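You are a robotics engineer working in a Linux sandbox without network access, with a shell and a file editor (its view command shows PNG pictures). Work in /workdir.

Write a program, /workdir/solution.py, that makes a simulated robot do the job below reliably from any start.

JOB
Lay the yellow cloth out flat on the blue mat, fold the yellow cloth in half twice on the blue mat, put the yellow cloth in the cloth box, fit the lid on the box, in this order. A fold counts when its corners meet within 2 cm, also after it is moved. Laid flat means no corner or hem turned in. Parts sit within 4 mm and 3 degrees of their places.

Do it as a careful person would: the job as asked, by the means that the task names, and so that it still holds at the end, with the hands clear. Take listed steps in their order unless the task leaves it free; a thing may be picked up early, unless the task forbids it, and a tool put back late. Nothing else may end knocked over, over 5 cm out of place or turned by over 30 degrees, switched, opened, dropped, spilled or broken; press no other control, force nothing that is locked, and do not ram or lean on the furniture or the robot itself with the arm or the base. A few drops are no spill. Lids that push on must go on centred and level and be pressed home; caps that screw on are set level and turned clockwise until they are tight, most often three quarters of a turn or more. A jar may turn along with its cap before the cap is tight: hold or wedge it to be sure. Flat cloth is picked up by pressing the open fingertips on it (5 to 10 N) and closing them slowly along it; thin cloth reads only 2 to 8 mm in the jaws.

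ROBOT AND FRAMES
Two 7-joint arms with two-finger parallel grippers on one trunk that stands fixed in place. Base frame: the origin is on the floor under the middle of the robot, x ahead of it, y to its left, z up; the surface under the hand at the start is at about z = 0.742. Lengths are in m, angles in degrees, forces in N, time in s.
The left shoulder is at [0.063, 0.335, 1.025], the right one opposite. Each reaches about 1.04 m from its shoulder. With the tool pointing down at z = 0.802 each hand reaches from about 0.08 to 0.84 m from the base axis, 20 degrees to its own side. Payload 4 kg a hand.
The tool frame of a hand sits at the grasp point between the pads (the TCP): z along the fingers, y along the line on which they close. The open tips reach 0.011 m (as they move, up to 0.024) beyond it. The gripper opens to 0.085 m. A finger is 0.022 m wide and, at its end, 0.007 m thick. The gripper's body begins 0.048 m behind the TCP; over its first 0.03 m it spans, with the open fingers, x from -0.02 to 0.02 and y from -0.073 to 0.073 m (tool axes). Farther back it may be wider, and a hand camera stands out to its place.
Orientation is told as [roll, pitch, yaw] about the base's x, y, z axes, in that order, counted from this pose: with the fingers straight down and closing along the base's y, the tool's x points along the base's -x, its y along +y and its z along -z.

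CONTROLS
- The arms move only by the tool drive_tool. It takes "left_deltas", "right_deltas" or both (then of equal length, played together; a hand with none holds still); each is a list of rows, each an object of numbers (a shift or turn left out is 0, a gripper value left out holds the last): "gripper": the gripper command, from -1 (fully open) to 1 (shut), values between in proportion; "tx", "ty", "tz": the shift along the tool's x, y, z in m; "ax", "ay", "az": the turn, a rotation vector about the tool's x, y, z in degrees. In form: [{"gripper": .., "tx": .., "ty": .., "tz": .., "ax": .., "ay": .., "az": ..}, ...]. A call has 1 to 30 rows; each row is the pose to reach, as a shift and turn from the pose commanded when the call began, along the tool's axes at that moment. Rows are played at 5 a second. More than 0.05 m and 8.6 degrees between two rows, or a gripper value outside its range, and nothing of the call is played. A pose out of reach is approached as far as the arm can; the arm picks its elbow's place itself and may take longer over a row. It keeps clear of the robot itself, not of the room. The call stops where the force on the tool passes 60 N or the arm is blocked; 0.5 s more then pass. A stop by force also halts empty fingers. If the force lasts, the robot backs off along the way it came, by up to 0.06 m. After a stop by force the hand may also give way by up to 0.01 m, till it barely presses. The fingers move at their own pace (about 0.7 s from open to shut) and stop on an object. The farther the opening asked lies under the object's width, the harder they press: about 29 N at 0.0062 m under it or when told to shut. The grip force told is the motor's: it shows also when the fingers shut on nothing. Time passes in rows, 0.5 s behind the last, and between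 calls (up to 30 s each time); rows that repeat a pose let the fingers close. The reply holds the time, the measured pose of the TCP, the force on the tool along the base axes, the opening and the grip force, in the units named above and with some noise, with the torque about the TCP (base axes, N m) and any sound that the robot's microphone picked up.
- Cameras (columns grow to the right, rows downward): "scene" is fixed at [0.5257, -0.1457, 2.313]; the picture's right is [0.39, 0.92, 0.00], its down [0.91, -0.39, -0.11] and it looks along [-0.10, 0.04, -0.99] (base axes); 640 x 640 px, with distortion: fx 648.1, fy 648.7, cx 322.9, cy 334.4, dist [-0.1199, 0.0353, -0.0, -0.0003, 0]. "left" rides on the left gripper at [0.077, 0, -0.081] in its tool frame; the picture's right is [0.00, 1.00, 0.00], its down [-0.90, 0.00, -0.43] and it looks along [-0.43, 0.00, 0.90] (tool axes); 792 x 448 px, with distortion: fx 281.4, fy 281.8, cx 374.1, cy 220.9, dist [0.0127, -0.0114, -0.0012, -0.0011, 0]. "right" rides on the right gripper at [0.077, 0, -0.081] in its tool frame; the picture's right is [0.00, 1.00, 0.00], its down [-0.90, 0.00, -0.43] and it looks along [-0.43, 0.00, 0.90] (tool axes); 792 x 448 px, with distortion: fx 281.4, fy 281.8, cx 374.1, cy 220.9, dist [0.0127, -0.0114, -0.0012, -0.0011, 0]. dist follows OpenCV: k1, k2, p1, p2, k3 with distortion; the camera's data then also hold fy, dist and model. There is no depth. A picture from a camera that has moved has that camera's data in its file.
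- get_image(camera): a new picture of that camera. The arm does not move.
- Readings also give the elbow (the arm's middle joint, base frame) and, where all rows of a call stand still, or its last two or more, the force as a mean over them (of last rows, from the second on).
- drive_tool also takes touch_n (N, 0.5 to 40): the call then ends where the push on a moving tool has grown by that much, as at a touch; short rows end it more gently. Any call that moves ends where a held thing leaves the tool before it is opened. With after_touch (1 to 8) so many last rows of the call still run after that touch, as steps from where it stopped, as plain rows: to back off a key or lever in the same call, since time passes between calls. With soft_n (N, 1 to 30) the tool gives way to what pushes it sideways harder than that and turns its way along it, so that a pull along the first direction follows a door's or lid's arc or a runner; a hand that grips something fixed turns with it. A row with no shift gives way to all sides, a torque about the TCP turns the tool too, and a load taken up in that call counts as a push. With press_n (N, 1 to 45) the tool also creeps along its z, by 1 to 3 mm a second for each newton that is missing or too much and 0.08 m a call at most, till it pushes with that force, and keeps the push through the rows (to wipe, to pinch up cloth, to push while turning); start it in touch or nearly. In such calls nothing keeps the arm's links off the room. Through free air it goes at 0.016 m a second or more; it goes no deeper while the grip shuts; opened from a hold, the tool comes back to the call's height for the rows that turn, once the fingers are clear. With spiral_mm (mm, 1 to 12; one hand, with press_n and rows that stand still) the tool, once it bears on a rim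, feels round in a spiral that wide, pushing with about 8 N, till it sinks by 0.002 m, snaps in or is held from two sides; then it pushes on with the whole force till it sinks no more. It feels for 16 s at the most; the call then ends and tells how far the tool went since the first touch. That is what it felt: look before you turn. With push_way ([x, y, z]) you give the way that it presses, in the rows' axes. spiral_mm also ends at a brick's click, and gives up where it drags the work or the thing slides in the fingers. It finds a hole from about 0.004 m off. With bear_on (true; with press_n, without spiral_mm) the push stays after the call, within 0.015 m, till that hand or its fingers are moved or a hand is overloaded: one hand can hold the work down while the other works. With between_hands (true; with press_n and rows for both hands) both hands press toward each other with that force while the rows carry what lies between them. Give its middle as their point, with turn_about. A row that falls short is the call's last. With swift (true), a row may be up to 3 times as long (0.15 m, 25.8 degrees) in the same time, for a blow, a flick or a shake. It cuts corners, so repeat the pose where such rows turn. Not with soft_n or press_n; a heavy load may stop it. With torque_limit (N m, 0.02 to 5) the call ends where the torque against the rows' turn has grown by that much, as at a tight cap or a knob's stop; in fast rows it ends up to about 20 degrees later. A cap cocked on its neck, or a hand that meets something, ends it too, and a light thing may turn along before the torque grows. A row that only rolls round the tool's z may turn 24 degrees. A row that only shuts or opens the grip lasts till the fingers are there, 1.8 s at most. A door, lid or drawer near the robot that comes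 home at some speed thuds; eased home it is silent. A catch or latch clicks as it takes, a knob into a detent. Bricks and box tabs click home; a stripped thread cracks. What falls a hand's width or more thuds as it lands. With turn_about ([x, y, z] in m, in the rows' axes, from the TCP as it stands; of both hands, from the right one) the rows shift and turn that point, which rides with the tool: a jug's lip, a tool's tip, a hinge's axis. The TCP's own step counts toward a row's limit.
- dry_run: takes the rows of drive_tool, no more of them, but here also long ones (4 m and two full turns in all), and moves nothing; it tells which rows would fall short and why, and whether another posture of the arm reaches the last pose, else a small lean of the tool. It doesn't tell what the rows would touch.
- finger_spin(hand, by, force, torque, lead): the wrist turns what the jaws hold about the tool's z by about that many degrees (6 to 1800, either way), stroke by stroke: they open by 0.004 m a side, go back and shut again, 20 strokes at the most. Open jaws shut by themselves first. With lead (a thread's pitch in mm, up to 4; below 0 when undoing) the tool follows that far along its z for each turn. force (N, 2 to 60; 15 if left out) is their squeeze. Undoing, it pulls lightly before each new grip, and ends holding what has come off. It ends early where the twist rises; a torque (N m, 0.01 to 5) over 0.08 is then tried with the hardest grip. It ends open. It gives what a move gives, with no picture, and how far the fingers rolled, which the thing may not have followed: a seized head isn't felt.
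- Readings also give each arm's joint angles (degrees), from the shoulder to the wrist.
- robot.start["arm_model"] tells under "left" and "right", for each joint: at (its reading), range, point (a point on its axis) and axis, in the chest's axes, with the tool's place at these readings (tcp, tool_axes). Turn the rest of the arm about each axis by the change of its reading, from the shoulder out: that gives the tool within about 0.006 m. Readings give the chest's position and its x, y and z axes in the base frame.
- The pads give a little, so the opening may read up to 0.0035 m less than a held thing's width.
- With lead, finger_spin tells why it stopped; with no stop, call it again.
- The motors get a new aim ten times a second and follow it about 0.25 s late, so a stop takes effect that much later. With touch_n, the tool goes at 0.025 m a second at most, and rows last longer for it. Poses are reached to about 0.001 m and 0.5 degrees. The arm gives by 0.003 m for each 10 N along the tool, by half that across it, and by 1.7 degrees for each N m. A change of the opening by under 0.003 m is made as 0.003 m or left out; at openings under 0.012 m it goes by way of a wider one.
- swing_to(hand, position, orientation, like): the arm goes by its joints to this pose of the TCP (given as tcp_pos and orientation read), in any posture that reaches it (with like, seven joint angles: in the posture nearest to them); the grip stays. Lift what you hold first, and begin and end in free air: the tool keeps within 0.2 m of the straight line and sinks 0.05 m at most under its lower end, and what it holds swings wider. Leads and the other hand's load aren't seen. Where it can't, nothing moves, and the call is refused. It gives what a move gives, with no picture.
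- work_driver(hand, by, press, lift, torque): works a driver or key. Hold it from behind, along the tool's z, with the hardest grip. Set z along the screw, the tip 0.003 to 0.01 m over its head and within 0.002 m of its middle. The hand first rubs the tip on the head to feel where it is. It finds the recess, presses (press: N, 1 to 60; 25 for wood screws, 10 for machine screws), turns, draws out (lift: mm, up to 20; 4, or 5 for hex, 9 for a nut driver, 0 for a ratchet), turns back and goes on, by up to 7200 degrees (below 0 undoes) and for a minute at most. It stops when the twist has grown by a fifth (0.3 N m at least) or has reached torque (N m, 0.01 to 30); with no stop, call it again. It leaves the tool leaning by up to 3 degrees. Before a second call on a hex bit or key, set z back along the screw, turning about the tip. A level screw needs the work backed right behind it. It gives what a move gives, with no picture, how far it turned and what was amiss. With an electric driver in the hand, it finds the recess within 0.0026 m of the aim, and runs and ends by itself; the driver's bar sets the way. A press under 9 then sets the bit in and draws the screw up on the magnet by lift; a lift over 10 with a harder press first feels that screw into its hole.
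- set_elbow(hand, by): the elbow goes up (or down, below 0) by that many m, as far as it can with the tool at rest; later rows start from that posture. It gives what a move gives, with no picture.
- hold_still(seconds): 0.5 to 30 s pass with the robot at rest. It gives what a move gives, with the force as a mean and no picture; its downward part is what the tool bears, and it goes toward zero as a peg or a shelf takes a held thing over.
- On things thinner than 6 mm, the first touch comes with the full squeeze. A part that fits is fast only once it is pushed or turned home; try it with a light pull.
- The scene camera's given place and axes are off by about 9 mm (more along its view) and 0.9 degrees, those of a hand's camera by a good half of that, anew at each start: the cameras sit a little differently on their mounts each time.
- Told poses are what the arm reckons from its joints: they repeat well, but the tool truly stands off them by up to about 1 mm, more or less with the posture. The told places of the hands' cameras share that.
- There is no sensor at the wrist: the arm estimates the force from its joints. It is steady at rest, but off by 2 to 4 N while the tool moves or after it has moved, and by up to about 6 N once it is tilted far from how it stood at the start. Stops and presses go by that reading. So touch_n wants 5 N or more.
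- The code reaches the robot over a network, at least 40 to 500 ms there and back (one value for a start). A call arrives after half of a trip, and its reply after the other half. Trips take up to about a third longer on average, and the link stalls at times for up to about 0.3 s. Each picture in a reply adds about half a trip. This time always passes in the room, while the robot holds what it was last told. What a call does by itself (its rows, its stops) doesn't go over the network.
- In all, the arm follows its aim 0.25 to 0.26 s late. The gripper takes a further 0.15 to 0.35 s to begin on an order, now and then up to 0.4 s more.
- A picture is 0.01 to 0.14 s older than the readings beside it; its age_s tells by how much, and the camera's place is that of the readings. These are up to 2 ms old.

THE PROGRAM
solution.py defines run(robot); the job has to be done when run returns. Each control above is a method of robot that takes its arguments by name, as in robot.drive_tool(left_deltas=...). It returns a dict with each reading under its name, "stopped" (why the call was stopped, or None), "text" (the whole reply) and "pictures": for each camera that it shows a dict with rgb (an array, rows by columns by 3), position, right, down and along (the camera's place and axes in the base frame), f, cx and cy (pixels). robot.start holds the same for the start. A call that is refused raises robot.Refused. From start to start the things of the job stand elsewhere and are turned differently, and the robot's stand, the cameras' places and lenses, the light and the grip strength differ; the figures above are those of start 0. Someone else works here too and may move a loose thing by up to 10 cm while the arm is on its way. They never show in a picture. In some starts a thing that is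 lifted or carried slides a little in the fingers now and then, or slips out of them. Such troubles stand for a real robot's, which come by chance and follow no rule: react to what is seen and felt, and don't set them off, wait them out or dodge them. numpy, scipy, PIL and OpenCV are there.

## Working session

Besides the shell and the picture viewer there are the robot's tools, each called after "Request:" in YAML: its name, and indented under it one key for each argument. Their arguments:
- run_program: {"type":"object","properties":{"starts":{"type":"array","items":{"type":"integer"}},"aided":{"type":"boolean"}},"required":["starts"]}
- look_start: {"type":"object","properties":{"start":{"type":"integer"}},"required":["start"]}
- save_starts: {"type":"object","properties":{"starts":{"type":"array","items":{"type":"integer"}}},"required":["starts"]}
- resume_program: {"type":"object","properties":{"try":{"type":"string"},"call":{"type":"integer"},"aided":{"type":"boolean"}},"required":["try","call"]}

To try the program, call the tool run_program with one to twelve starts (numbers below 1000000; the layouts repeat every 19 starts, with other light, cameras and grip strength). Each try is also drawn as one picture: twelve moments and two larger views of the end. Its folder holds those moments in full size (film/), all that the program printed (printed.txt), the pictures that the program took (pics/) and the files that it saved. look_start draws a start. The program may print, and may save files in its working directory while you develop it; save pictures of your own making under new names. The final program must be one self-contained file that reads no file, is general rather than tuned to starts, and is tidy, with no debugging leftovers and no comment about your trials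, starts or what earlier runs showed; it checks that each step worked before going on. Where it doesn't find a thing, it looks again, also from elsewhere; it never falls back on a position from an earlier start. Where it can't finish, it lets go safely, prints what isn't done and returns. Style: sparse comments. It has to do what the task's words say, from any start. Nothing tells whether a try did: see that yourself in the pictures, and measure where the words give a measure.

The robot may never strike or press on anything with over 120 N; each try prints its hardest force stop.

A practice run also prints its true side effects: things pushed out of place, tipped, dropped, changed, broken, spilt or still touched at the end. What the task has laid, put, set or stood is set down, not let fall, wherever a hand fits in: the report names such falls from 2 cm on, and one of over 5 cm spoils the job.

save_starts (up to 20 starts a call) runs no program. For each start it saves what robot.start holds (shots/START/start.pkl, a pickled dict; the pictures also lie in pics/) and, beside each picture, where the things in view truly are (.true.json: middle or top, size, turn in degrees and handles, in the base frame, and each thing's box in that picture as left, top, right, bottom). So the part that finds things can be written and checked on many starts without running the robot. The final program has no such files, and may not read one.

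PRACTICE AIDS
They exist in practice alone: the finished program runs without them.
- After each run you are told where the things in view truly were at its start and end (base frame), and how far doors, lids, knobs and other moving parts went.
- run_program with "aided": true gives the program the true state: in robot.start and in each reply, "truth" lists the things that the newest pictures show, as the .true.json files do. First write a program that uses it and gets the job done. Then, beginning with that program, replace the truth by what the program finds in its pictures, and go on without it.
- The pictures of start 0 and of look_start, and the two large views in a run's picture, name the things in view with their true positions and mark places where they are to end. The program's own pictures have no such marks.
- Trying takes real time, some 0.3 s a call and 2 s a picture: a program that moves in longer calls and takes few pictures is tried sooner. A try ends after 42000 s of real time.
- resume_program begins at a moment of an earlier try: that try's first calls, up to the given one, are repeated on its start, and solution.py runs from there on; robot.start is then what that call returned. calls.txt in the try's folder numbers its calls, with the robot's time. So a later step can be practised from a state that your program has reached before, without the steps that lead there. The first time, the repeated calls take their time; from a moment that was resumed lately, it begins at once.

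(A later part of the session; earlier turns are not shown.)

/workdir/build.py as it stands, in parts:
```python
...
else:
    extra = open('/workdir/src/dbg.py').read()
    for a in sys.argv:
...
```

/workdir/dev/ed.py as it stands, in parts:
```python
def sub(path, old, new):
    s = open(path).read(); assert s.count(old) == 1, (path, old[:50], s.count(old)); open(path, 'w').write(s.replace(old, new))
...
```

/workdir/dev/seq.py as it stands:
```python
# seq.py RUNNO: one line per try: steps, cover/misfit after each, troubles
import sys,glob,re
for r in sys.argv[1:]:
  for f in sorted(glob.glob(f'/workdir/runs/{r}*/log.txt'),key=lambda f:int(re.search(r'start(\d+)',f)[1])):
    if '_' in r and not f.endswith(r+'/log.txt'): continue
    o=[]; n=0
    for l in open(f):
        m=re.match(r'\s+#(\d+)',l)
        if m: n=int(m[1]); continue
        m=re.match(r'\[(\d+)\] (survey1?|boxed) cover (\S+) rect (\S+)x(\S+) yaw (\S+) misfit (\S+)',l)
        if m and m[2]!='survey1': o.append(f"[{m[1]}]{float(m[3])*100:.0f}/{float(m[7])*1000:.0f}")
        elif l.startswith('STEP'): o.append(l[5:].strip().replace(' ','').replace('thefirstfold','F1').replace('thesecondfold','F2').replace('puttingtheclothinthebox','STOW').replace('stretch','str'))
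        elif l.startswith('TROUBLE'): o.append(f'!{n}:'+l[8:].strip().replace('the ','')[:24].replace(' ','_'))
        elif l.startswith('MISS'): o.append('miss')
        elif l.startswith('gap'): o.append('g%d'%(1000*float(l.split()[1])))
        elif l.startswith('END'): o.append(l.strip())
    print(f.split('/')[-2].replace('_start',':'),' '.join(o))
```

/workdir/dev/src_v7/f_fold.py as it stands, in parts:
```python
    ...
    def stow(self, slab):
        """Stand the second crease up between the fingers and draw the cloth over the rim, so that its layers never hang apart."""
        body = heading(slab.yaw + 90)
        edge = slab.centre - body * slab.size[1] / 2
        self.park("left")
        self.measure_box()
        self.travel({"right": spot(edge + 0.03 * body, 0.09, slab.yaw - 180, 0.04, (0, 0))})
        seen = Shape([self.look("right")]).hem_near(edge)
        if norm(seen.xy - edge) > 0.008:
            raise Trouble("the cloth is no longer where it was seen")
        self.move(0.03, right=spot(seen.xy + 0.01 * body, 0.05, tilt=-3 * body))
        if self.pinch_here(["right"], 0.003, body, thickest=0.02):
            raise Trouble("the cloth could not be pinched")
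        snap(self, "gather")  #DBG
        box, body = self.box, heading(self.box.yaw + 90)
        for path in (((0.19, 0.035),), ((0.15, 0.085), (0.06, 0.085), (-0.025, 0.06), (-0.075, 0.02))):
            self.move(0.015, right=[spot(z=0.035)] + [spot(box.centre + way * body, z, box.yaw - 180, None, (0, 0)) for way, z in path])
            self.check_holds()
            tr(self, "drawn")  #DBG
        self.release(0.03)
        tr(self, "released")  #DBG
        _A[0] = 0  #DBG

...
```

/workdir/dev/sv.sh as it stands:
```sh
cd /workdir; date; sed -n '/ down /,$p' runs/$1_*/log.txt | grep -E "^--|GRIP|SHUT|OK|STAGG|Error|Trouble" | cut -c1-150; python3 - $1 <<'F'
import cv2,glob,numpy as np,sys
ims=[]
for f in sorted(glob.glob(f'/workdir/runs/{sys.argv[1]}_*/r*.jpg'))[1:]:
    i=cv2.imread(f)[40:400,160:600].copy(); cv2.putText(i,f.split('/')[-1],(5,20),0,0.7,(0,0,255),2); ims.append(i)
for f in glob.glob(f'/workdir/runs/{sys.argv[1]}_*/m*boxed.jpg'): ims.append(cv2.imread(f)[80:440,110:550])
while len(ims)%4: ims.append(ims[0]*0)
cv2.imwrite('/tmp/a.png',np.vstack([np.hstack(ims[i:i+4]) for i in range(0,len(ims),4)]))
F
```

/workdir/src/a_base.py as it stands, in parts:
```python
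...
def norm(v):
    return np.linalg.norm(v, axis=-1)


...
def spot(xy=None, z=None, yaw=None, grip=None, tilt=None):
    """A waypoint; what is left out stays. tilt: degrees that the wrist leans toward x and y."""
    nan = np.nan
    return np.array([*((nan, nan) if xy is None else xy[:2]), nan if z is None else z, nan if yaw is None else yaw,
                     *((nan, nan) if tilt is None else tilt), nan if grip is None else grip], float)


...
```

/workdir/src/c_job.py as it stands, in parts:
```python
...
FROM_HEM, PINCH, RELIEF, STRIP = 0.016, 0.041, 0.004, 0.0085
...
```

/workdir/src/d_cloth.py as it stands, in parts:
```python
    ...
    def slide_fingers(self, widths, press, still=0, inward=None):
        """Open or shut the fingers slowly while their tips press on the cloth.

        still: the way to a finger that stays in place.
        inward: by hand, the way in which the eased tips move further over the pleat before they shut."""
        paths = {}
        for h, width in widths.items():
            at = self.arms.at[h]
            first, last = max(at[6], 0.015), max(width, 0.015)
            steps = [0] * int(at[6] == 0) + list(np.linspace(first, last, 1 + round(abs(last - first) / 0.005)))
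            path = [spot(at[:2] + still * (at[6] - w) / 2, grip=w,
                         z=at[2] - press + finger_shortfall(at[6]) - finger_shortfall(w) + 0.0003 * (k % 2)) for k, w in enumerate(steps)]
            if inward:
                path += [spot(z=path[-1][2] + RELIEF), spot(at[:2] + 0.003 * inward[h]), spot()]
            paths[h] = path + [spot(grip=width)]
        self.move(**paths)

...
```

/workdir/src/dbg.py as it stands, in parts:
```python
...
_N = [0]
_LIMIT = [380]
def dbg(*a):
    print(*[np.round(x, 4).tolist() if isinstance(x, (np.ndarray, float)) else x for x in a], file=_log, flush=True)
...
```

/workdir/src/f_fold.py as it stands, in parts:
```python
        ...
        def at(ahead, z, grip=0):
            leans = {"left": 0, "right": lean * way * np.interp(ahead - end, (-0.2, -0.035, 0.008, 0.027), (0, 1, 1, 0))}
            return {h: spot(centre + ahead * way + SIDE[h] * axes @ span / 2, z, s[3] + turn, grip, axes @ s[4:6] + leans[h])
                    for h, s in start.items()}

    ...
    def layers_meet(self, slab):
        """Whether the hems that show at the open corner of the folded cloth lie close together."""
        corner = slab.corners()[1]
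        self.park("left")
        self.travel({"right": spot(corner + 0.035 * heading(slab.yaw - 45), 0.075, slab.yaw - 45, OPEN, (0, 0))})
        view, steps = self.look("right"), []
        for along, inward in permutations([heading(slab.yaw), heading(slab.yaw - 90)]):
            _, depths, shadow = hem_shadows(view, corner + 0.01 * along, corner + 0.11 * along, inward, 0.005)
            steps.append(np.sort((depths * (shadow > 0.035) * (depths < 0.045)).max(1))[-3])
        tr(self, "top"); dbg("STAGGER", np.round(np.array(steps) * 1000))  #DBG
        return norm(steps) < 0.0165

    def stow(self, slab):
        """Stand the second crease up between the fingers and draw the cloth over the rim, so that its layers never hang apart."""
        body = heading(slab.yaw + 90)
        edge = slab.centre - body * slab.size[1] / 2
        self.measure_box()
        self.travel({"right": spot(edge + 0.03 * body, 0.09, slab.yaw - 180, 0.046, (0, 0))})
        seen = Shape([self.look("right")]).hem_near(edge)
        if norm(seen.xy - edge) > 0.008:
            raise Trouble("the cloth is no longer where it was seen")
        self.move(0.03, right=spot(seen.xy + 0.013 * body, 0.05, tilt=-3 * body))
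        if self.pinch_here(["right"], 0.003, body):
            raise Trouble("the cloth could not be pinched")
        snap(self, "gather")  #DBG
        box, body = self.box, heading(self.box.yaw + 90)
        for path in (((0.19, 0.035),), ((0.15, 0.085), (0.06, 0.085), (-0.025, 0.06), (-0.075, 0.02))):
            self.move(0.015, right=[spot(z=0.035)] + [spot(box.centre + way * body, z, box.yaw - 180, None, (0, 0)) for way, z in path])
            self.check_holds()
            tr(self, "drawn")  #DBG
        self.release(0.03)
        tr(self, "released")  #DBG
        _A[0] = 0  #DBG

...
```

Request:
resume_program:
  try: "064_start10"
  call: 123
  aided: true

```text
start 10: the program ran to its end; ended at 332 s after 65 calls; force stops 0; side effects: none; picture: runs/088_start10/film.png
truly, at the start (base frame, m): yellow cloth middle [0.454, 0.008, 0.759], its own corners [[0.424, 0.048, 0.742], [0.358, -0.033, 0.751], [0.498, -0.059, 0.747], [0.517, 0.138, 0.746]], 31% lying open; blue mat top [0.461, -0.048, 0.742], turned -176.0 degrees; cloth box top [0.436, -0.394, 0.746], turned -86.0 degrees; box lid middle [0.404, 0.31, 0.761], turned -125.0 degrees; cloth box middle [0.436, -0.394, 0.764], turned -86.0 degrees
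truly, at the end (base frame, m): yellow cloth middle [0.427, -0.394, 0.752], its own corners [[0.346, -0.298, 0.747], [0.361, -0.298, 0.747], [0.372, -0.303, 0.747], [0.337, -0.34, 0.748]], 25% lying open; blue mat top [0.461, -0.048, 0.742], turned -176.0 degrees; cloth box top [0.436, -0.394, 0.746], turned -86.0 degrees; box lid middle [0.354, 0.377, 0.761], turned -86.0 degrees; cloth box middle [0.436, -0.394, 0.764], turned -86.0 degrees; flanged steel tube middle [0.384, 0.6, 0.77], turned -86.0 degrees; short steel stub middle [0.304, 0.59, 0.758], turned -86.0 degrees; small copper blank middle [0.488, 0.588, 0.77], turned 4.0 degrees; flanged steel tube middle [0.309, 0.665, 0.77], turned -86.0 degrees; small copper blank middle [0.486, 0.632, 0.77], turned 4.0 degrees; bronze bellows middle [0.389, 0.675, 0.777], turned -86.0 degrees; large steel blank middle [0.483, 0.676, 0.777], turned 4.0 degrees
```

```bash
grep -E "SHUT|HEML|^-- .*(pinch|hang)" /workdir/runs/088_start10/log.txt | head -5; bash /workdir/dev/sv.sh 088
```

```text
HEMLEN 356
SHUT l:1.6/36 r:1.6/37
-- 152 pinch (-103 219 1) (-108 -105 1) (-98 -104 3) (-93 220 3) top 36 gaps [9, 10]
-- 154 hang (-101 213 24) (-102 212 26) (-94 199 28) (-91 235 29) top 206 gaps [25, 36]
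SHUT r:1.6/37
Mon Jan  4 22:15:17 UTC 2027
-- 155 down (-105 100 3) (-95 95 2) (-94 90 1) (-95 99 5) top 29 gaps [11, 15]
-- 163 top (-107 97 3) (-97 91 2) (-95 88 1) (-97 95 5) top 21 gaps [11, 15]
SHUT r:1.6/37
GRIP 0 r:1.6/37
-- 169 gather (-105 90 3) (-95 89 2) (-94 85 1) (-103 71 4) top 34 gaps [3, 10, 12, 17, 19, 19]
-- 171 lift (-105 85 3) (-96 83 2) (-95 80 1) (-102 61 4) top 53 gaps [3, 9, 11, 21, 23, 24]
-- 173 drawn (-97 48 3) (-89 43 2) (-89 40 1) (-104 25 4) top 53 gaps [3, 9, 11, 21, 23, 24]
GRIP 0.0016
-- 175 drawn (-132 -98 3) (-122 -102 2) (-119 -106 1) (-139 -133 1) top 102 gaps [5, 10, 15, 33, 35, 36]
GRIP 0.0016
-- 177 drawn (-172 -220 5) (-157 -222 6) (-148 -228 5) (-188 -257 6) top 38 gaps [10, 15, 25, 40, 46, 49]
GRIP 0.0016
-- 182 released (-171 -216 5) (-157 -220 5) (-147 -227 5) (-190 -255 6) top 34 gaps [12, 15, 26, 42, 48, 50]
-- 188 top (-129 -243 5) (-115 -244 5) (-104 -250 5) (-141 -285 6) top 34 gaps [48, 50]
STAGGER [38.0, 0.0]
OK False
```

View /tmp/a.png

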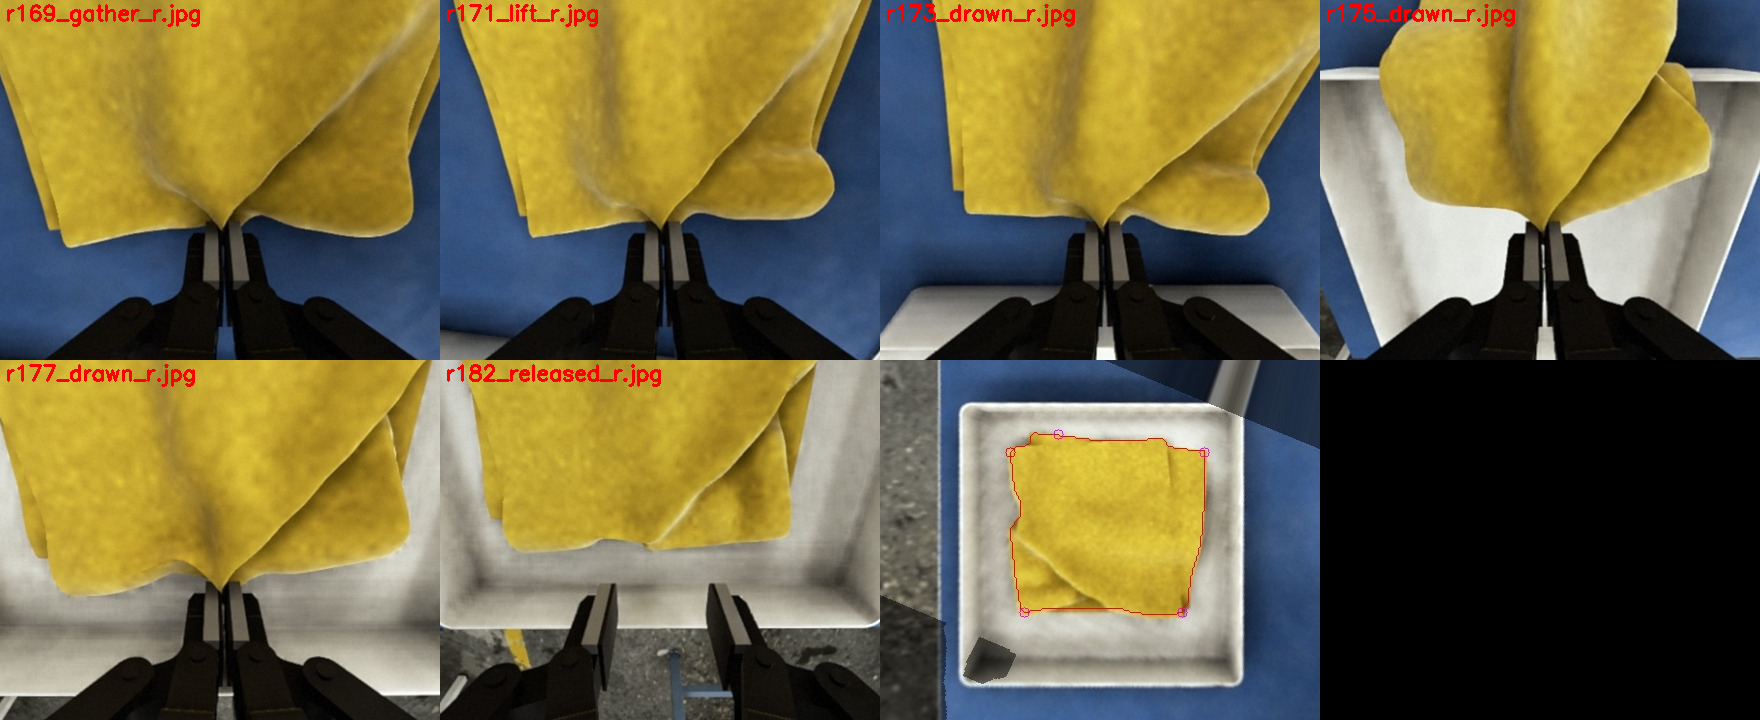

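```bash
cd /workdir; python3 - <<'E'
import sys; sys.path.insert(0,'dev')
from ed import *
sub(D,''', spot(at[:2] + 0.003 * inward[h]), spot()]
            paths[h] = path + [spot(grip=width)]''',''', spot(at[:2] + 0.003 * inward[h])]
            paths[h] = path + [spot(path[-1][:2] + still * (last - width) / 4), spot(grip=width)]''')
sub(F,'slab.yaw - 180, 0.046,','slab.yaw - 180, PINCH,')
sub(F,'seen.xy + 0.013 * body','seen.xy + 0.01 * body')
sub(F,'norm(steps) < 0.0165','norm(steps) < 0.0175')
sub('/workdir/src/dbg.py','_LIMIT = [380]','_LIMIT = [450]')
E
sed -n '/def slide_fingers/,/def corner_under/p' src/d_cloth.py; python3 build.py && python3 dev/mock.py
```

```text
    def slide_fingers(self, widths, press, still=0, inward=None):
        """Open or shut the fingers slowly while their tips press on the cloth.

        still: the way to a finger that stays in place.
        inward: by hand, the way in which the eased tips move further over the pleat before they shut."""
        paths = {}
        for h, width in widths.items():
            at = self.arms.at[h]
            first, last = max(at[6], 0.015), max(width, 0.015)
            steps = [0] * int(at[6] == 0) + list(np.linspace(first, last, 1 + round(abs(last - first) / 0.005)))
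            path = [spot(at[:2] + still * (at[6] - w) / 2, grip=w,
                         z=at[2] - press + finger_shortfall(at[6]) - finger_shortfall(w) + 0.0003 * (k % 2)) for k, w in enumerate(steps)]
            if inward:
                path += [spot(z=path[-1][2] + RELIEF), spot(at[:2] + 0.003 * inward[h])]
            paths[h] = path + [spot(path[-1][:2] + still * (last - width) / 4), spot(grip=width)]
        self.move(**paths)

    def pinch_here(self, hands, press, still=0, inward=None):
        """Press the open fingertips on the cloth, shut them and lift a little. Returns the hands that got nothing."""
        arms = self.arms
        self.touch(hands)
        self.held.update({h: arms.at[h][3] for h in hands})
        with suppress(Slipped):
            self.slide_fingers(dict.fromkeys(hands, 0), press, still, inward)
        dbg("SHUT", *[f"{h[0]}:{arms.width(h) * 1000:.1f}/{arms.squeeze(h):.0f}" for h in hands])  #DBG
        lift = [spot(z=0.015, grip=0), spot()]
        paths = {h: lift for h in hands}
        anew = {h: [spot(z=arms.at[h][2] + 0.001), spot(grip=0.014), spot(), spot(grip=0), spot(), *lift] for h in hands}
        for _ in range(3):
            with suppress(Slipped):
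                self.move(0.01, **paths)
            dbg("GRIP", _, *[f"{h[0]}:{arms.width(h) * 1000:.1f}/{arms.squeeze(h):.0f}" for h in paths])  #DBG
            paths = {h: anew[h] for h in hands if arms.width(h) > 0.0007 and (arms.squeeze(h) < 8 or arms.width(h) > 0.006)}
            if not paths:
                break
        empty = [h for h in hands if arms.width(h) < 0.0007]
        if empty: dbg("MISS", empty)  #DBG
        for h in empty:
            del self.held[h]
        return empty

    def corner_under(self, hand, corner):
1607 lines
spread trouble the cloth does not lie flat 223
spread2 ok 31
fetch ok 9
f1 ok 14
f2 trouble the lower layer does not show 49
stow ok 15
w ok 7
```

Request:
run_program:
  starts: [40,41,42,43,44,45,46,47,48,49,50,51]
  aided: true

```text
start 40: the program ran to its end; ended at 1007 s after 450 calls; force stops 0; side effects: none; picture: runs/089_start40/film.png
truly, at the start (base frame, m): yellow cloth middle [0.472, -0.063, 0.759], its own corners [[0.447, -0.051, 0.743], [0.395, -0.132, 0.749], [0.512, -0.124, 0.743], [0.536, 0.07, 0.743]], 26% lying open; blue mat top [0.538, -0.014, 0.742], turned 179.0 degrees; cloth box top [0.487, -0.358, 0.746], turned -91.0 degrees; box lid middle [0.523, 0.3, 0.761], turned -30.0 degrees; cloth box middle [0.487, -0.358, 0.764], turned -91.0 degrees
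truly, at the end (base frame, m): yellow cloth middle [0.409, 0.019, 0.747], its own corners [[0.358, 0.093, 0.756], [0.576, 0.068, 0.742], [0.483, -0.179, 0.743], [0.429, -0.029, 0.754]], 55% lying open; blue mat top [0.538, -0.014, 0.742], turned 179.0 degrees; cloth box top [0.487, -0.358, 0.746], turned -91.0 degrees; box lid middle [0.464, 0.419, 0.761], turned -2.0 degrees; cloth box middle [0.487, -0.358, 0.764], turned -91.0 degrees
  ^^^^^^^^^^^^^^^^^^^^^^^^^^^^^^^^
RuntimeError: call limit

start 41: the program ran to its end; ended at 623 s after 312 calls; force stops 0; side effects: none; picture: runs/089_start41/film.png
truly, at the start (base frame, m): yellow cloth middle [0.557, -0.044, 0.762], its own corners [[0.52, -0.025, 0.743], [0.468, -0.076, 0.762], [0.552, -0.115, 0.748], [0.678, 0.067, 0.744]], 22% lying open; blue mat top [0.593, -0.047, 0.742], turned 173.0 degrees; cloth box top [0.505, -0.383, 0.746], turned -97.0 degrees; box lid middle [0.71, 0.291, 0.761], turned 74.0 degrees; cloth box middle [0.505, -0.383, 0.764], turned -97.0 degrees; flanged steel tube middle [0.574, 0.682, 0.77], turned -97.0 degrees; short steel stub middle [0.555, 0.608, 0.758], turned -97.0 degrees; flanged steel tube middle [0.635, 0.604, 0.77], turned -97.0 degrees; bronze bellows middle [0.578, 0.757, 0.777], turned -97.0 degrees; bronze bellows middle [0.654, 0.677, 0.777], turned -97.0 degrees; flanged steel tube middle [0.658, 0.752, 0.77], turned -97.0 degrees; small copper blank middle [0.736, 0.573, 0.77], turned -7.0 degrees; small copper blank middle [0.741, 0.617, 0.77], turned -7.0 degrees; large steel blank middle [0.746, 0.661, 0.777], turned -7.0 degrees
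truly, at the end (base frame, m): yellow cloth middle [0.504, -0.395, 0.75], its own corners [[0.422, -0.302, 0.747], [0.424, -0.303, 0.749], [0.431, -0.304, 0.75], [0.444, -0.304, 0.747]], 25% lying open; blue mat top [0.593, -0.047, 0.742], turned 173.0 degrees; cloth box top [0.505, -0.383, 0.746], turned -97.0 degrees; box lid middle [0.503, -0.386, 0.799], turned 83.0 degrees; cloth box middle [0.505, -0.383, 0.764], turned -97.0 degrees; flanged steel tube middle [0.635, 0.604, 0.77], turned -97.0 degrees; short steel stub middle [0.555, 0.608, 0.758], turned -97.0 degrees; small copper blank middle [0.736, 0.573, 0.77], turned -7.0 degrees; flanged steel tube middle [0.574, 0.682, 0.77], turned -97.0 degrees; bronze bellows middle [0.654, 0.677, 0.777], turned -97.0 degrees; small copper blank middle [0.741, 0.617, 0.77], turned -7.0 degrees; large steel blank middle [0.746, 0.661, 0.777], turned -7.0 degrees

start 42: the program ran to its end; ended at 1066 s after 450 calls; force stops 0; side effects: viewport cloth is still touched; picture: runs/089_start42/film.png
truly, at the start (base frame, m): yellow cloth middle [0.494, -0.106, 0.762], its own corners [[0.462, -0.06, 0.744], [0.386, -0.131, 0.75], [0.467, -0.173, 0.743], [0.639, -0.023, 0.743]], 27% lying open; blue mat top [0.572, -0.089, 0.742], turned 177.0 degrees; cloth box top [0.509, -0.431, 0.746], turned -93.0 degrees; box lid middle [0.579, 0.255, 0.761], turned 173.0 degrees; cloth box middle [0.509, -0.431, 0.764], turned -93.0 degrees
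truly, at the end (base frame, m): yellow cloth middle [0.534, -0.039, 0.98], its own corners [[0.559, 0.075, 1.103], [0.499, 0.065, 0.825], [0.537, -0.205, 0.818], [0.564, -0.191, 1.097]], 13% lying open; blue mat top [0.572, -0.089, 0.742], turned 177.0 degrees; cloth box top [0.509, -0.431, 0.746], turned -93.0 degrees; box lid middle [0.512, 0.345, 0.761], turned 177.0 degrees
  ^^^^^^^^^^^^^^^^^^^^^^^^^^^^^^^^
RuntimeError: call limit

start 43: the program ran to its end; ended at 933 s after 450 calls; force stops 0; side effects: viewport cloth is still touched; picture: runs/089_start43/film.png
truly, at the start (base frame, m): yellow cloth middle [0.586, 0.03, 0.761], its own corners [[0.542, 0.056, 0.743], [0.5, -0.036, 0.754], [0.602, -0.052, 0.743], [0.661, 0.177, 0.743]], 33% lying open; blue mat top [0.526, 0.081, 0.742], turned -173.0 degrees; cloth box top [0.521, -0.266, 0.746], turned -83.0 degrees; box lid middle [0.477, 0.416, 0.761], turned -56.0 degrees; cloth box middle [0.521, -0.266, 0.764], turned -83.0 degrees
truly, at the end (base frame, m): yellow cloth middle [0.397, 0.176, 0.754], its own corners [[0.519, 0.008, 0.743], [0.402, 0.267, 0.752], [0.434, 0.255, 0.757], [0.434, 0.063, 0.743]], 30% lying open; blue mat top [0.526, 0.081, 0.742], turned -173.0 degrees; cloth box top [0.521, -0.266, 0.746], turned -83.0 degrees; box lid middle [0.389, 0.49, 0.761], turned -73.0 degrees; short steel stub middle [0.332, 0.708, 0.758], turned -83.0 degrees; flanged steel tube middle [0.41, 0.723, 0.77], turned -83.0 degrees; small copper blank middle [0.516, 0.718, 0.77], turned 7.0 degrees
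  ^^^^^^^^^^^^^^^^^^^^^^^^^^^^^^^^
RuntimeError: call limit

start 44: the program ran to its end; ended at 510 s after 273 calls; force stops 0; side effects: none; picture: runs/089_start44/film.png
truly, at the start (base frame, m): yellow cloth middle [0.549, 0.107, 0.761], its own corners [[0.512, 0.133, 0.742], [0.448, 0.062, 0.752], [0.546, 0.023, 0.743], [0.656, 0.195, 0.743]], 29% lying open; blue mat top [0.567, 0.136, 0.742], turned -173.0 degrees; cloth box top [0.56, -0.212, 0.746], turned -83.0 degrees; box lid middle [0.563, 0.466, 0.761], turned 149.0 degrees; cloth box middle [0.56, -0.212, 0.764], turned -83.0 degrees
truly, at the end (base frame, m): yellow cloth middle [0.558, -0.223, 0.749], its own corners [[0.461, -0.156, 0.752], [0.457, -0.15, 0.749], [0.466, -0.15, 0.747], [0.468, -0.148, 0.746]], 26% lying open; blue mat top [0.567, 0.136, 0.742], turned -173.0 degrees; cloth box top [0.56, -0.212, 0.746], turned -83.0 degrees; box lid middle [0.561, -0.209, 0.799], turned -174.0 degrees; cloth box middle [0.56, -0.212, 0.764], turned -83.0 degrees; flanged steel tube middle [0.457, 0.779, 0.77], turned -83.0 degrees; short steel stub middle [0.378, 0.765, 0.758], turned -83.0 degrees; small copper blank middle [0.562, 0.772, 0.77], turned 7.0 degrees; flanged steel tube middle [0.379, 0.84, 0.77], turned -83.0 degrees; bronze bellows middle [0.458, 0.854, 0.777], turned -83.0 degrees; small copper blank middle [0.557, 0.816, 0.77], turned 7.0 degrees; large steel blank middle [0.552, 0.86, 0.777], turned 6.0 degrees

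start 45: the program ran to its end; ended at 481 s after 243 calls; force stops 0; side effects: none; picture: runs/089_start45/film.png
truly, at the start (base frame, m): yellow cloth middle [0.402, -0.094, 0.76], its own corners [[0.37, -0.074, 0.743], [0.302, -0.135, 0.757], [0.418, -0.166, 0.743], [0.466, 0.046, 0.743]], 29% lying open; blue mat top [0.456, -0.074, 0.742], turned -177.0 degrees; cloth box top [0.43, -0.421, 0.746], turned -87.0 degrees; box lid middle [0.505, 0.263, 0.761], turned 142.0 degrees; cloth box middle [0.43, -0.421, 0.764], turned -87.0 degrees
truly, at the end (base frame, m): yellow cloth middle [0.432, -0.429, 0.749], its own corners [[0.348, -0.347, 0.754], [0.358, -0.341, 0.747], [0.355, -0.337, 0.751], [0.35, -0.339, 0.751]], 26% lying open; blue mat top [0.456, -0.074, 0.742], turned -177.0 degrees; cloth box top [0.426, -0.417, 0.746], turned -87.0 degrees; box lid middle [0.425, -0.416, 0.799], turned -177.0 degrees; cloth box middle [0.426, -0.417, 0.764], turned -87.0 degrees; flanged steel tube middle [0.381, 0.574, 0.77], turned -87.0 degrees; short steel stub middle [0.302, 0.564, 0.758], turned -87.0 degrees; small copper blank middle [0.486, 0.562, 0.77], turned 3.0 degrees; flanged steel tube middle [0.307, 0.64, 0.77], turned -87.0 degrees; small copper blank middle [0.483, 0.606, 0.77], turned 3.0 degrees; bronze bellows middle [0.387, 0.649, 0.777], turned -87.0 degrees; large steel blank middle [0.481, 0.65, 0.777], turned 3.0 degrees

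start 46: the program ran to its end; ended at 981 s after 450 calls; force stops 0; side effects: viewport cloth is still touched; picture: runs/089_start46/film.png
truly, at the start (base frame, m): yellow cloth middle [0.378, -0.008, 0.762], its own corners [[0.351, 0.022, 0.742], [0.291, -0.063, 0.745], [0.365, -0.087, 0.743], [0.484, 0.103, 0.743]], 26% lying open; blue mat top [0.446, 0.025, 0.742], turned -177.0 degrees; cloth box top [0.419, -0.322, 0.746], turned -87.0 degrees; box lid middle [0.429, 0.371, 0.761], turned -14.0 degrees; cloth box middle [0.419, -0.322, 0.764], turned -87.0 degrees
truly, at the end (base frame, m): yellow cloth middle [0.421, 0.075, 0.745], its own corners [[0.407, -0.117, 0.746], [0.405, -0.114, 0.755], [0.28, 0.209, 0.747], [0.287, 0.214, 0.749]], 51% lying open; blue mat top [0.446, 0.025, 0.742], turned -177.0 degrees; cloth box top [0.419, -0.322, 0.746], turned -87.0 degrees; box lid middle [0.342, 0.451, 0.761], turned 5.0 degrees; cloth box middle [0.419, -0.322, 0.764], turned -87.0 degrees; green gauge plug middle [0.907, -0.036, 0.749], turned 3.0 degrees; green gauge plug middle [0.95, -0.033, 0.749], turned 3.0 degrees
  ^^^^^^^^^^^^^^^^^^^^^^^^^^^^^^^^
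RuntimeError: call limit

start 47: the program ran to its end; ended at 950 s after 450 calls; force stops 0; side effects: none; picture: runs/089_start47/film.png
truly, at the start (base frame, m): yellow cloth middle [0.618, 0.098, 0.761], its own corners [[0.58, 0.123, 0.743], [0.517, 0.055, 0.752], [0.611, 0.02, 0.743], [0.758, 0.184, 0.743]], 25% lying open; blue mat top [0.644, 0.049, 0.742], turned -175.0 degrees; cloth box top [0.627, -0.298, 0.746], turned -85.0 degrees; box lid middle [0.669, 0.429, 0.761], turned -168.0 degrees; cloth box middle [0.627, -0.298, 0.764], turned -85.0 degrees; flanged steel tube middle [0.552, 0.695, 0.77], turned -85.0 degrees
truly, at the end (base frame, m): yellow cloth middle [0.485, 0.098, 0.729], its own corners [[0.392, -0.085, 0.648], [0.661, -0.057, 0.743], [0.631, 0.284, 0.75], [0.36, 0.254, 0.652]], 75% lying open; blue mat top [0.644, 0.049, 0.742], turned -175.0 degrees; cloth box top [0.627, -0.298, 0.746], turned -85.0 degrees; box lid middle [0.528, 0.472, 0.761], turned -175.0 degrees; cloth box middle [0.627, -0.298, 0.764], turned -85.0 degrees
  ^^^^^^^^^^^^^^^^^^^^^^^^^^^^^^^^
RuntimeError: call limit

start 48: the program ran to its end; ended at 458 s after 246 calls; force stops 0; side effects: none; picture: runs/089_start48/film.png
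truly, at the start (base frame, m): yellow cloth middle [0.454, 0.008, 0.759], its own corners [[0.424, 0.048, 0.742], [0.358, -0.033, 0.751], [0.498, -0.059, 0.747], [0.517, 0.138, 0.746]], 31% lying open; blue mat top [0.461, -0.048, 0.742], turned -176.0 degrees; cloth box top [0.436, -0.394, 0.746], turned -86.0 degrees; box lid middle [0.403, 0.31, 0.761], turned -125.0 degrees; cloth box middle [0.436, -0.394, 0.764], turned -86.0 degrees
truly, at the end (base frame, m): yellow cloth middle [0.431, -0.4, 0.749], its own corners [[0.339, -0.316, 0.748], [0.345, -0.316, 0.748], [0.35, -0.318, 0.747], [0.346, -0.322, 0.754]], 25% lying open; blue mat top [0.461, -0.048, 0.742], turned -176.0 degrees; cloth box top [0.436, -0.394, 0.746], turned -86.0 degrees; box lid middle [0.434, -0.396, 0.799], turned -87.0 degrees; cloth box middle [0.436, -0.394, 0.764], turned -86.0 degrees; flanged steel tube middle [0.384, 0.6, 0.77], turned -86.0 degrees; short steel stub middle [0.304, 0.59, 0.758], turned -86.0 degrees; small copper blank middle [0.488, 0.588, 0.77], turned 4.0 degrees; flanged steel tube middle [0.309, 0.665, 0.77], turned -86.0 degrees; small copper blank middle [0.486, 0.632, 0.77], turned 4.0 degrees; bronze bellows middle [0.389, 0.675, 0.777], turned -86.0 degrees; large steel blank middle [0.483, 0.676, 0.777], turned 4.0 degrees

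start 49: the program ran to its end; ended at 488 s after 260 calls; force stops 0; side effects: none; picture: runs/089_start49/film.png
truly, at the start (base frame, m): yellow cloth middle [0.54, -0.019, 0.762], its own corners [[0.499, -0.015, 0.743], [0.465, -0.084, 0.748], [0.551, -0.105, 0.748], [0.639, 0.129, 0.743]], 26% lying open; blue mat top [0.531, -0.002, 0.742], turned -178.0 degrees; cloth box top [0.498, -0.348, 0.746], turned -88.0 degrees; box lid middle [0.465, 0.425, 0.761], turned -106.0 degrees; cloth box middle [0.498, -0.348, 0.764], turned -88.0 degrees
truly, at the end (base frame, m): yellow cloth middle [0.49, -0.35, 0.749], its own corners [[0.402, -0.27, 0.748], [0.404, -0.273, 0.747], [0.399, -0.27, 0.749], [0.399, -0.272, 0.748]], 26% lying open; blue mat top [0.531, -0.002, 0.742], turned -178.0 degrees; cloth box top [0.496, -0.347, 0.746], turned -87.0 degrees; box lid middle [0.494, -0.346, 0.799], turned -87.0 degrees; cloth box middle [0.496, -0.347, 0.764], turned -87.0 degrees; flanged steel tube middle [0.469, 0.647, 0.77], turned -88.0 degrees; short steel stub middle [0.389, 0.639, 0.758], turned -88.0 degrees; small copper blank middle [0.573, 0.633, 0.77], turned 2.0 degrees; flanged steel tube middle [0.396, 0.714, 0.77], turned -88.0 degrees; bronze bellows middle [0.476, 0.722, 0.777], turned -88.0 degrees; small copper blank middle [0.571, 0.677, 0.77], turned 2.0 degrees; large steel blank middle [0.57, 0.721, 0.777], turned 2.0 degrees

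start 50: the program ran to its end; ended at 1102 s after 450 calls; force stops 0; side effects: none; picture: runs/089_start50/film.png
truly, at the start (base frame, m): yellow cloth middle [0.636, 0.013, 0.762], its own corners [[0.592, 0.039, 0.743], [0.527, -0.019, 0.751], [0.628, -0.054, 0.743], [0.736, 0.151, 0.743]], 27% lying open; blue mat top [0.575, 0.044, 0.742], turned 178.0 degrees; cloth box top [0.514, -0.298, 0.746], turned -92.0 degrees; box lid middle [0.633, 0.344, 0.761], turned 72.0 degrees; cloth box middle [0.514, -0.298, 0.764], turned -92.0 degrees
truly, at the end (base frame, m): yellow cloth middle [0.526, -0.022, 0.752], its own corners [[0.383, -0.081, 0.743], [0.6, 0.009, 0.751], [0.659, 0.118, 0.744], [0.574, 0.077, 0.743]], 29% lying open; blue mat top [0.575, 0.044, 0.742], turned 178.0 degrees; cloth box top [0.514, -0.298, 0.746], turned -92.0 degrees; box lid middle [0.513, 0.466, 0.761], turned 86.0 degrees; cloth box middle [0.514, -0.298, 0.764], turned -92.0 degrees; flanged steel tube middle [0.567, 0.696, 0.77], turned -92.0 degrees; short steel stub middle [0.487, 0.694, 0.758], turned -92.0 degrees; small copper blank middle [0.67, 0.674, 0.77], turned -2.0 degrees; flanged steel tube middle [0.5, 0.769, 0.77], turned -92.0 degrees; bronze bellows middle [0.58, 0.771, 0.777], turned -92.0 degrees; small copper blank middle [0.672, 0.717, 0.77], turned -2.0 degrees; large steel blank middle [0.674, 0.761, 0.777], turned -2.0 degrees
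  ^^^^^^^^^^^^^^^^^^^^^^^^^^^^^^^^
RuntimeError: call limit

start 51: the program ran to its end; ended at 985 s after 450 calls; force stops 0; side effects: none; picture: runs/089_start51/film.png
truly, at the start (base frame, m): yellow cloth middle [0.54, -0.103, 0.763], its own corners [[0.51, -0.076, 0.743], [0.449, -0.159, 0.749], [0.548, -0.187, 0.743], [0.647, 0.018, 0.744]], 23% lying open; blue mat top [0.552, -0.031, 0.742], turned 176.0 degrees; cloth box top [0.48, -0.371, 0.746], turned -94.0 degrees; box lid middle [0.605, 0.268, 0.761], turned -114.0 degrees; cloth box middle [0.48, -0.371, 0.764], turned -94.0 degrees
truly, at the end (base frame, m): yellow cloth middle [0.539, -0.023, 0.746], its own corners [[0.431, 0.026, 0.743], [0.427, 0.029, 0.743], [0.434, 0.03, 0.75], [0.441, 0.028, 0.743]], 26% lying open; blue mat top [0.552, -0.031, 0.742], turned 176.0 degrees; cloth box top [0.48, -0.371, 0.746], turned -94.0 degrees; box lid middle [0.504, 0.404, 0.761], turned -94.0 degrees; cloth box middle [0.48, -0.371, 0.764], turned -94.0 degrees
  ^^^^^^^^^^^^^^^^^^^^^^^^^^^^^^^^
RuntimeError: call limit
```

```bash
cd /workdir; python3 dev/seq.py 089 | cut -c1-420; python3 dev/f2t.py 089; python3 dev/st.py 089
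```

```text
089:40 [38]25/43 open miss !47:cloth_is_no_longer_where [56]24/42 open g265 [92]31/131 open g283 [129]69/33 edge33 g303 [154]64/17 draw [163]99/7 F1 [180]51/6 F2 [213]25/13 STOW [235]25/9 [241]24/9 [252]32/82 open g289 [286]74/30 hem33 g286 [307]68/11 draw [316]98/9 F1 [333]50/10 F2 !348:a_corner_is_tucked_under [352]48/16 edge35 g318 [373]63/17 edge36 g315 [394]52/21 edge36 g311 [415]59/22 open g287 [450]54/81 edge2
089:41 !40:(suppressed)_lid_is_no_l [47]22/74 open g277 [81]25/77 open g355 [115]38/144 edge28 g245 [138]50/75 edge30 g287 [161]55/28 edge29 g298 [184]72/10 draw [193]101/7 F1 [210]51/9 F2 [236]26/12 STOW [258]26/8 END 5
089:42 [38]26/84 open g216 [71]65/45 edge23 g240 [92]69/21 draw [101]100/5 F1 [118]51/4 F2 [144]26/11 STOW [168]26/11 [174]24/11 [188]31/66 hem25 g178 [209]28/95 open g292 [244]39/56 edge33 g295 [265]64/10 draw [274]100/11 F1 [292]50/7 F2 miss miss [328]25/13 open g347 [366]61/120 edge31 g264 [388]62/19 hem29 g249 [409]64/17 edge30 g258 [431]65/13 draw [440]91/9 edge31
089:43 [38]31/63 open g295 [74]62/73 edge31 g258 [98]56/26 open g313 [135]34/60 open g263 [170]23/35 open g226 [204]43/51 edge33 g413 [226]42/118 hem23 g171 [247]62/37 hem29 g272 [269]77/30 edge34 g314 [290]70/9 draw [299]101/6 F1 [316]51/7 F2 !331:a_corner_is_tucked_under [335]50/17 edge35 g316 [358]64/20 edge34 g288 [379]71/13 draw [388]101/7 F1 [406]50/12 F2 [432]26/12 open
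089:44 [38]27/51 open g321 [73]48/142 edge31 g271 [95]33/116 open g338 [132]63/17 draw [141]100/12 brush [151]100/7 F1 [169]50/9 F2 [197]26/10 STOW [219]26/9 END 5
089:45 [38]27/68 open g242 [75]71/62 edge35 g300 [96]68/13 draw [105]100/14 brush [115]100/6 F1 [132]51/6 F2 [166]26/12 STOW [188]26/10 END 5
089:46 [38]25/46 open miss g364 [81]49/76 edge32 g294 [102]65/16 draw [111]100/6 F1 [128]51/8 F2 [176]27/23 open [195]19/19 open [216]16/51 open [239]19/42 open g290 [275]26/18 hem23 g161 [295]29/86 open g296 [332]37/29 open g191 [367]57/46 hem27 g188 [387]65/72 edge29 g260 [408]68/15 draw [417]99/9 brush [427]100/9 F1 [445]51/10 F2
089:47 [38]23/89 open g236 [72]58/41 edge29 g259 [95]69/13 draw [104]99/6 F1 [121]51/6 F2 !136:a_corner_is_tucked_under [140]50/8 edge36 g307 [162]65/11 edge34 g305 [183]71/9 draw [192]101/6 F1 [209]51/11 F2 [242]26/17 STOW [266]26/8 [272]24/11 [286]26/47 open g229 [318]30/101 open g213 [351]40/103 open g302 [387]48/126 edge30 g277 [411]58/13 edge32 g274 [432]58/11 edge30 g261
089:48 [38]29/64 open g283 [74]55/86 edge29 g256 [96]65/25 draw [105]100/7 F1 [122]50/7 F2 [156]26/8 STOW [178]25/11 !192:(suppressed)_stopped_in_ END 5
089:49 [38]24/64 open g309 [72]74/75 edge34 g306 [96]70/10 draw [105]100/6 F1 [122]51/5 F2 [155]25/6 STOW [178]25/7 !192:(suppressed)_stopped_in_ !206:(suppressed)_stopped_in_ END 5
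089:50 [38]27/64 open g201 [71]60/39 edge26 g257 [94]63/25 draw [103]99/8 F1 [120]50/9 F2 [154]26/13 STOW [178]27/19 [184]25/17 [195]30/61 open g316 [229]34/102 edge30 g266 [251]27/129 hem29 g330 [272]49/111 edge25 g167 [294]56/36 open g264 [330]72/23 edge32 g305 [351]71/13 draw [360]100/4 F1 [377]50/6 F2 [411]26/7 STOW [433]26/8 [439]26/11
089:51 [38]22/67 open g368 [73]43/113 edge25 g242 [95]51/32 edge24 g169 [115]63/98 edge33 g280 [136]58/83 open g299 [173]32/112 hem25 miss miss miss !196:cloth_could_not_be_pinch [202]29/116 hem23 g277 [224]55/38 edge27 g199 [243]60/30 open g359 [280]41/113 hem22 g147 [300]31/79 open miss g274 [343]63/41 draw [352]95/33 str [361]90/20 str [370]96/29 edge35 g306 [391]71/9 draw [400]100/6 F1 [417]50/9 F2 [450]26/11
40:206 y  1  -6 in 16 -17 l:1.6 r:1.6 hang xz ( 13  -1)(  8  -3)(  7   3) down ( 18  -6)( 16   1)(  7  -4) G19 G19 G25
41:229 y  8   3 in 18 -14 l:1.5 r:1.5 hang xz ( 17   5)( -7   0)( 13  -1) down ( 20  -7)( -3  -5)( 11   2) G23 G23 G22
42:137 y -3  -1 in 16 -17 l:2.0 r:1.6 hang xz ( 11  -2)( -3  -4)( 11  -1) down ( 13  -1)(  4   3)( 10   3) G14 G15 G19 G19
42:321 y -6 -12 in 32 -34 r:0.0 r:0.0 r:2.0 hang xz ( -6   5)(  2   3)( -1  26) down (  1  -6)( 21  -4)(  4 -21) G24 G22
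43:425 y 11   8 in 20 -12 l:1.9 r:1.6 hang xz (  1  20)( -8   3)( 17  -3) down ( 10 -36)(  1  -2)( 19   7) G44 G43
44:190 y  4   0 in 19 -15 r:1.9 l:1.9 r:1.5 hang xz (  5   1)( -6  -2)(-11  -5) down (  3  -1)(  1   1)(-11   3) G14 G14 G12
45:158 y  5   0 in 17 -16 l:1.7 r:1.7 hang xz ( 16   5)(  1  -1)(  9   2) down ( 29 -21)( 11  -1)(  7   1) G35 G34 G13
46:169 y  2  -1 in 18 -21 r:1.6 l:2.4 r:1.2 hang xz ( 37 -35)( 25 -38)(  5  -2) down ( 31  22)( 28  33)(  2   5) G43
47:235 y -6 -13 in 12 -22 l:2.0 r:1.5 hang xz ( 17   0)(  9  -1)( 14   9) down ( 18  -5)( 12   1)( 12  -5) G18 G17 G23 G23
48:148 y  0  -4 in 17 -15 l:1.6 r:1.6 hang xz ( 17   2)(  3  -2)( 12  14) down ( 17  -8)(  9   1)(  9  -8) G18 G19 G11
49:148 y  1   3 in 18 -13 l:1.5 r:1.5 hang xz (  7   2)( -7   1)(  4   1) down (  8  -7)(  2  -3)(  4   1) G10 G10 G6
50:147 y  2   1 in 15 -16 l:2.0 r:1.6 hang xz (  9   3)(  0   1)(  9  -1) down ( 17  -4)(  7  -2)(  8   3) G17 G18 G28
50:404 y  1  -2 in 17 -15 l:2.0 r:2.0 hang xz (  9   3)( -5   2)( -1   4) down (  9  -6)(  2  -2)(  0  -2) G11 G12 G63 G63
51:443 y  5  -3 in 18 -16 l:1.4 r:2.2 hang xz ( 10   6)( -3   1)( 10   3) down ( 15  -6)(  4  -4)(  7  -2) G16
40:226 r:2.4/36 | top (19 -4)(15 1)(6 -4)G19 | gat (18 -4)(15 1)(5 -8)G18 | dra (15 -10)(15 -4)(-7 -15)G24 | dra (10 -4)(11 -4)(-10 -20)G26 | rel (10 -4)(10 -4)(-10 -20)G25 | top (10 0)(10 0)(-2 -22)G25
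41:249 r:3.7/9 | top (20 -6)(-3 -5)(11 1)G23 | gat (20 -2)(-3 -1)(9 0)G23 | dra (17 -12)(-3 0)(8 -5)G23 | dra (18 -8)(-2 1)(6 -5)G21 | rel (18 -8)(-2 1)(6 -4)G21 | top (20 2)(-2 1)(8 0)G22
42:159 r:10.8/26 r:10.8/25 r:11.2/24 | top (4 2)(-5 6)(10 3)G15 | gat (4 2)(-5 6)(10 3)G15 | dra (4 0)(-3 7)(-1 -8)G16 | dra (0 -2)(-4 4)(-10 -15)G20 | rel (0 -3)(-4 3)(-10 -15)G19 | top (1 -3)(-5 2)(-5 -17)G19 | top (1 -3)(-5 2)(-5 -17)G19
44:210 r:2.7/26 | top (3 -1)(1 1)(-11 2)G14 | gat (6 6)(3 7)(-8 8)G14 | dra (8 0)(6 2)(-3 9)G14 | dra (10 0)(7 0)(1 6)G11 | rel (11 2)(8 2)(1 7)G12 | top (8 7)(6 6)(-3 7)G12
45:179 r:2.4/35 | top (27 -22)(10 -1)(6 1)G34 | gat (28 -20)(11 0)(5 -4)G34 | dra (19 -24)(8 0)(2 -6)G30 | dra (8 -3)(5 1)(-4 -7)G14 | rel (8 -3)(5 1)(-3 -7)G13 | top (8 -1)(4 2)(-2 -6)G13
47:257 r:10.0/23 r:10.4/24 r:10.0/26 | top (17 -4)(12 2)(12 -4)G17 | gat (17 -4)(13 2)(12 -8)G17 | dra (11 -10)(10 -4)(-4 -19)G20 | dra (7 -7)(7 -2)(-6 -22)G23 | rel (7 -9)(6 -4)(-6 -23)G23 | top (9 -5)(7 -1)(4 -23)G23 | top (9 -5)(7 -1)(4 -23)G23
48:169 r:3.2/10 | top (18 -7)(8 2)(8 -7)G19 | gat (16 -6)(8 3)(9 -9)G17 | dra (15 -7)(7 1)(6 -10)G16 | dra (11 -3)(6 0)(6 -9)G12 | rel (10 -4)(6 0)(5 -7)G10 | top (11 -3)(6 0)(7 -7)G11
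49:169 r:3.5/5 r:2.7/34 | top (8 -7)(3 -3)(5 1)G10 | gat (7 -2)(2 1)(2 1)G7 | dra (7 -5)(3 0)(2 0)G8 | dra (3 -3)(2 0)(-1 2)G6 | rel (3 -2)(2 0)(1 2)G4 | top (4 -2)(2 1)(0 2)G6
50:169 r:10.8/25 r:10.8/26 r:10.8/25 | top (18 -3)(8 -1)(10 2)G18 | gat (18 -3)(8 -1)(8 1)G18 | dra (14 -11)(6 -4)(-15 -9)G29 | dra (9 -8)(2 -3)(-21 -15)G30 | rel (8 -9)(2 -4)(-20 -15)G28 | top (11 -3)(4 -1)(-10 -22)G28
50:424 r:2.8/26 | top (10 -6)(2 -2)(1 -3)G12 | gat (9 -5)(2 -2)(-1 -6)G11 | dra (6 -8)(2 -3)(-4 -5)G10 | dra (3 -5)(0 -4)(-33 -54)G63 | rel (3 -5)(1 -3)(-31 -54)G62 | top (5 -2)(2 -3)(1 -63)G63 | top (5 -2)(2 -3)(1 -63)G63
```

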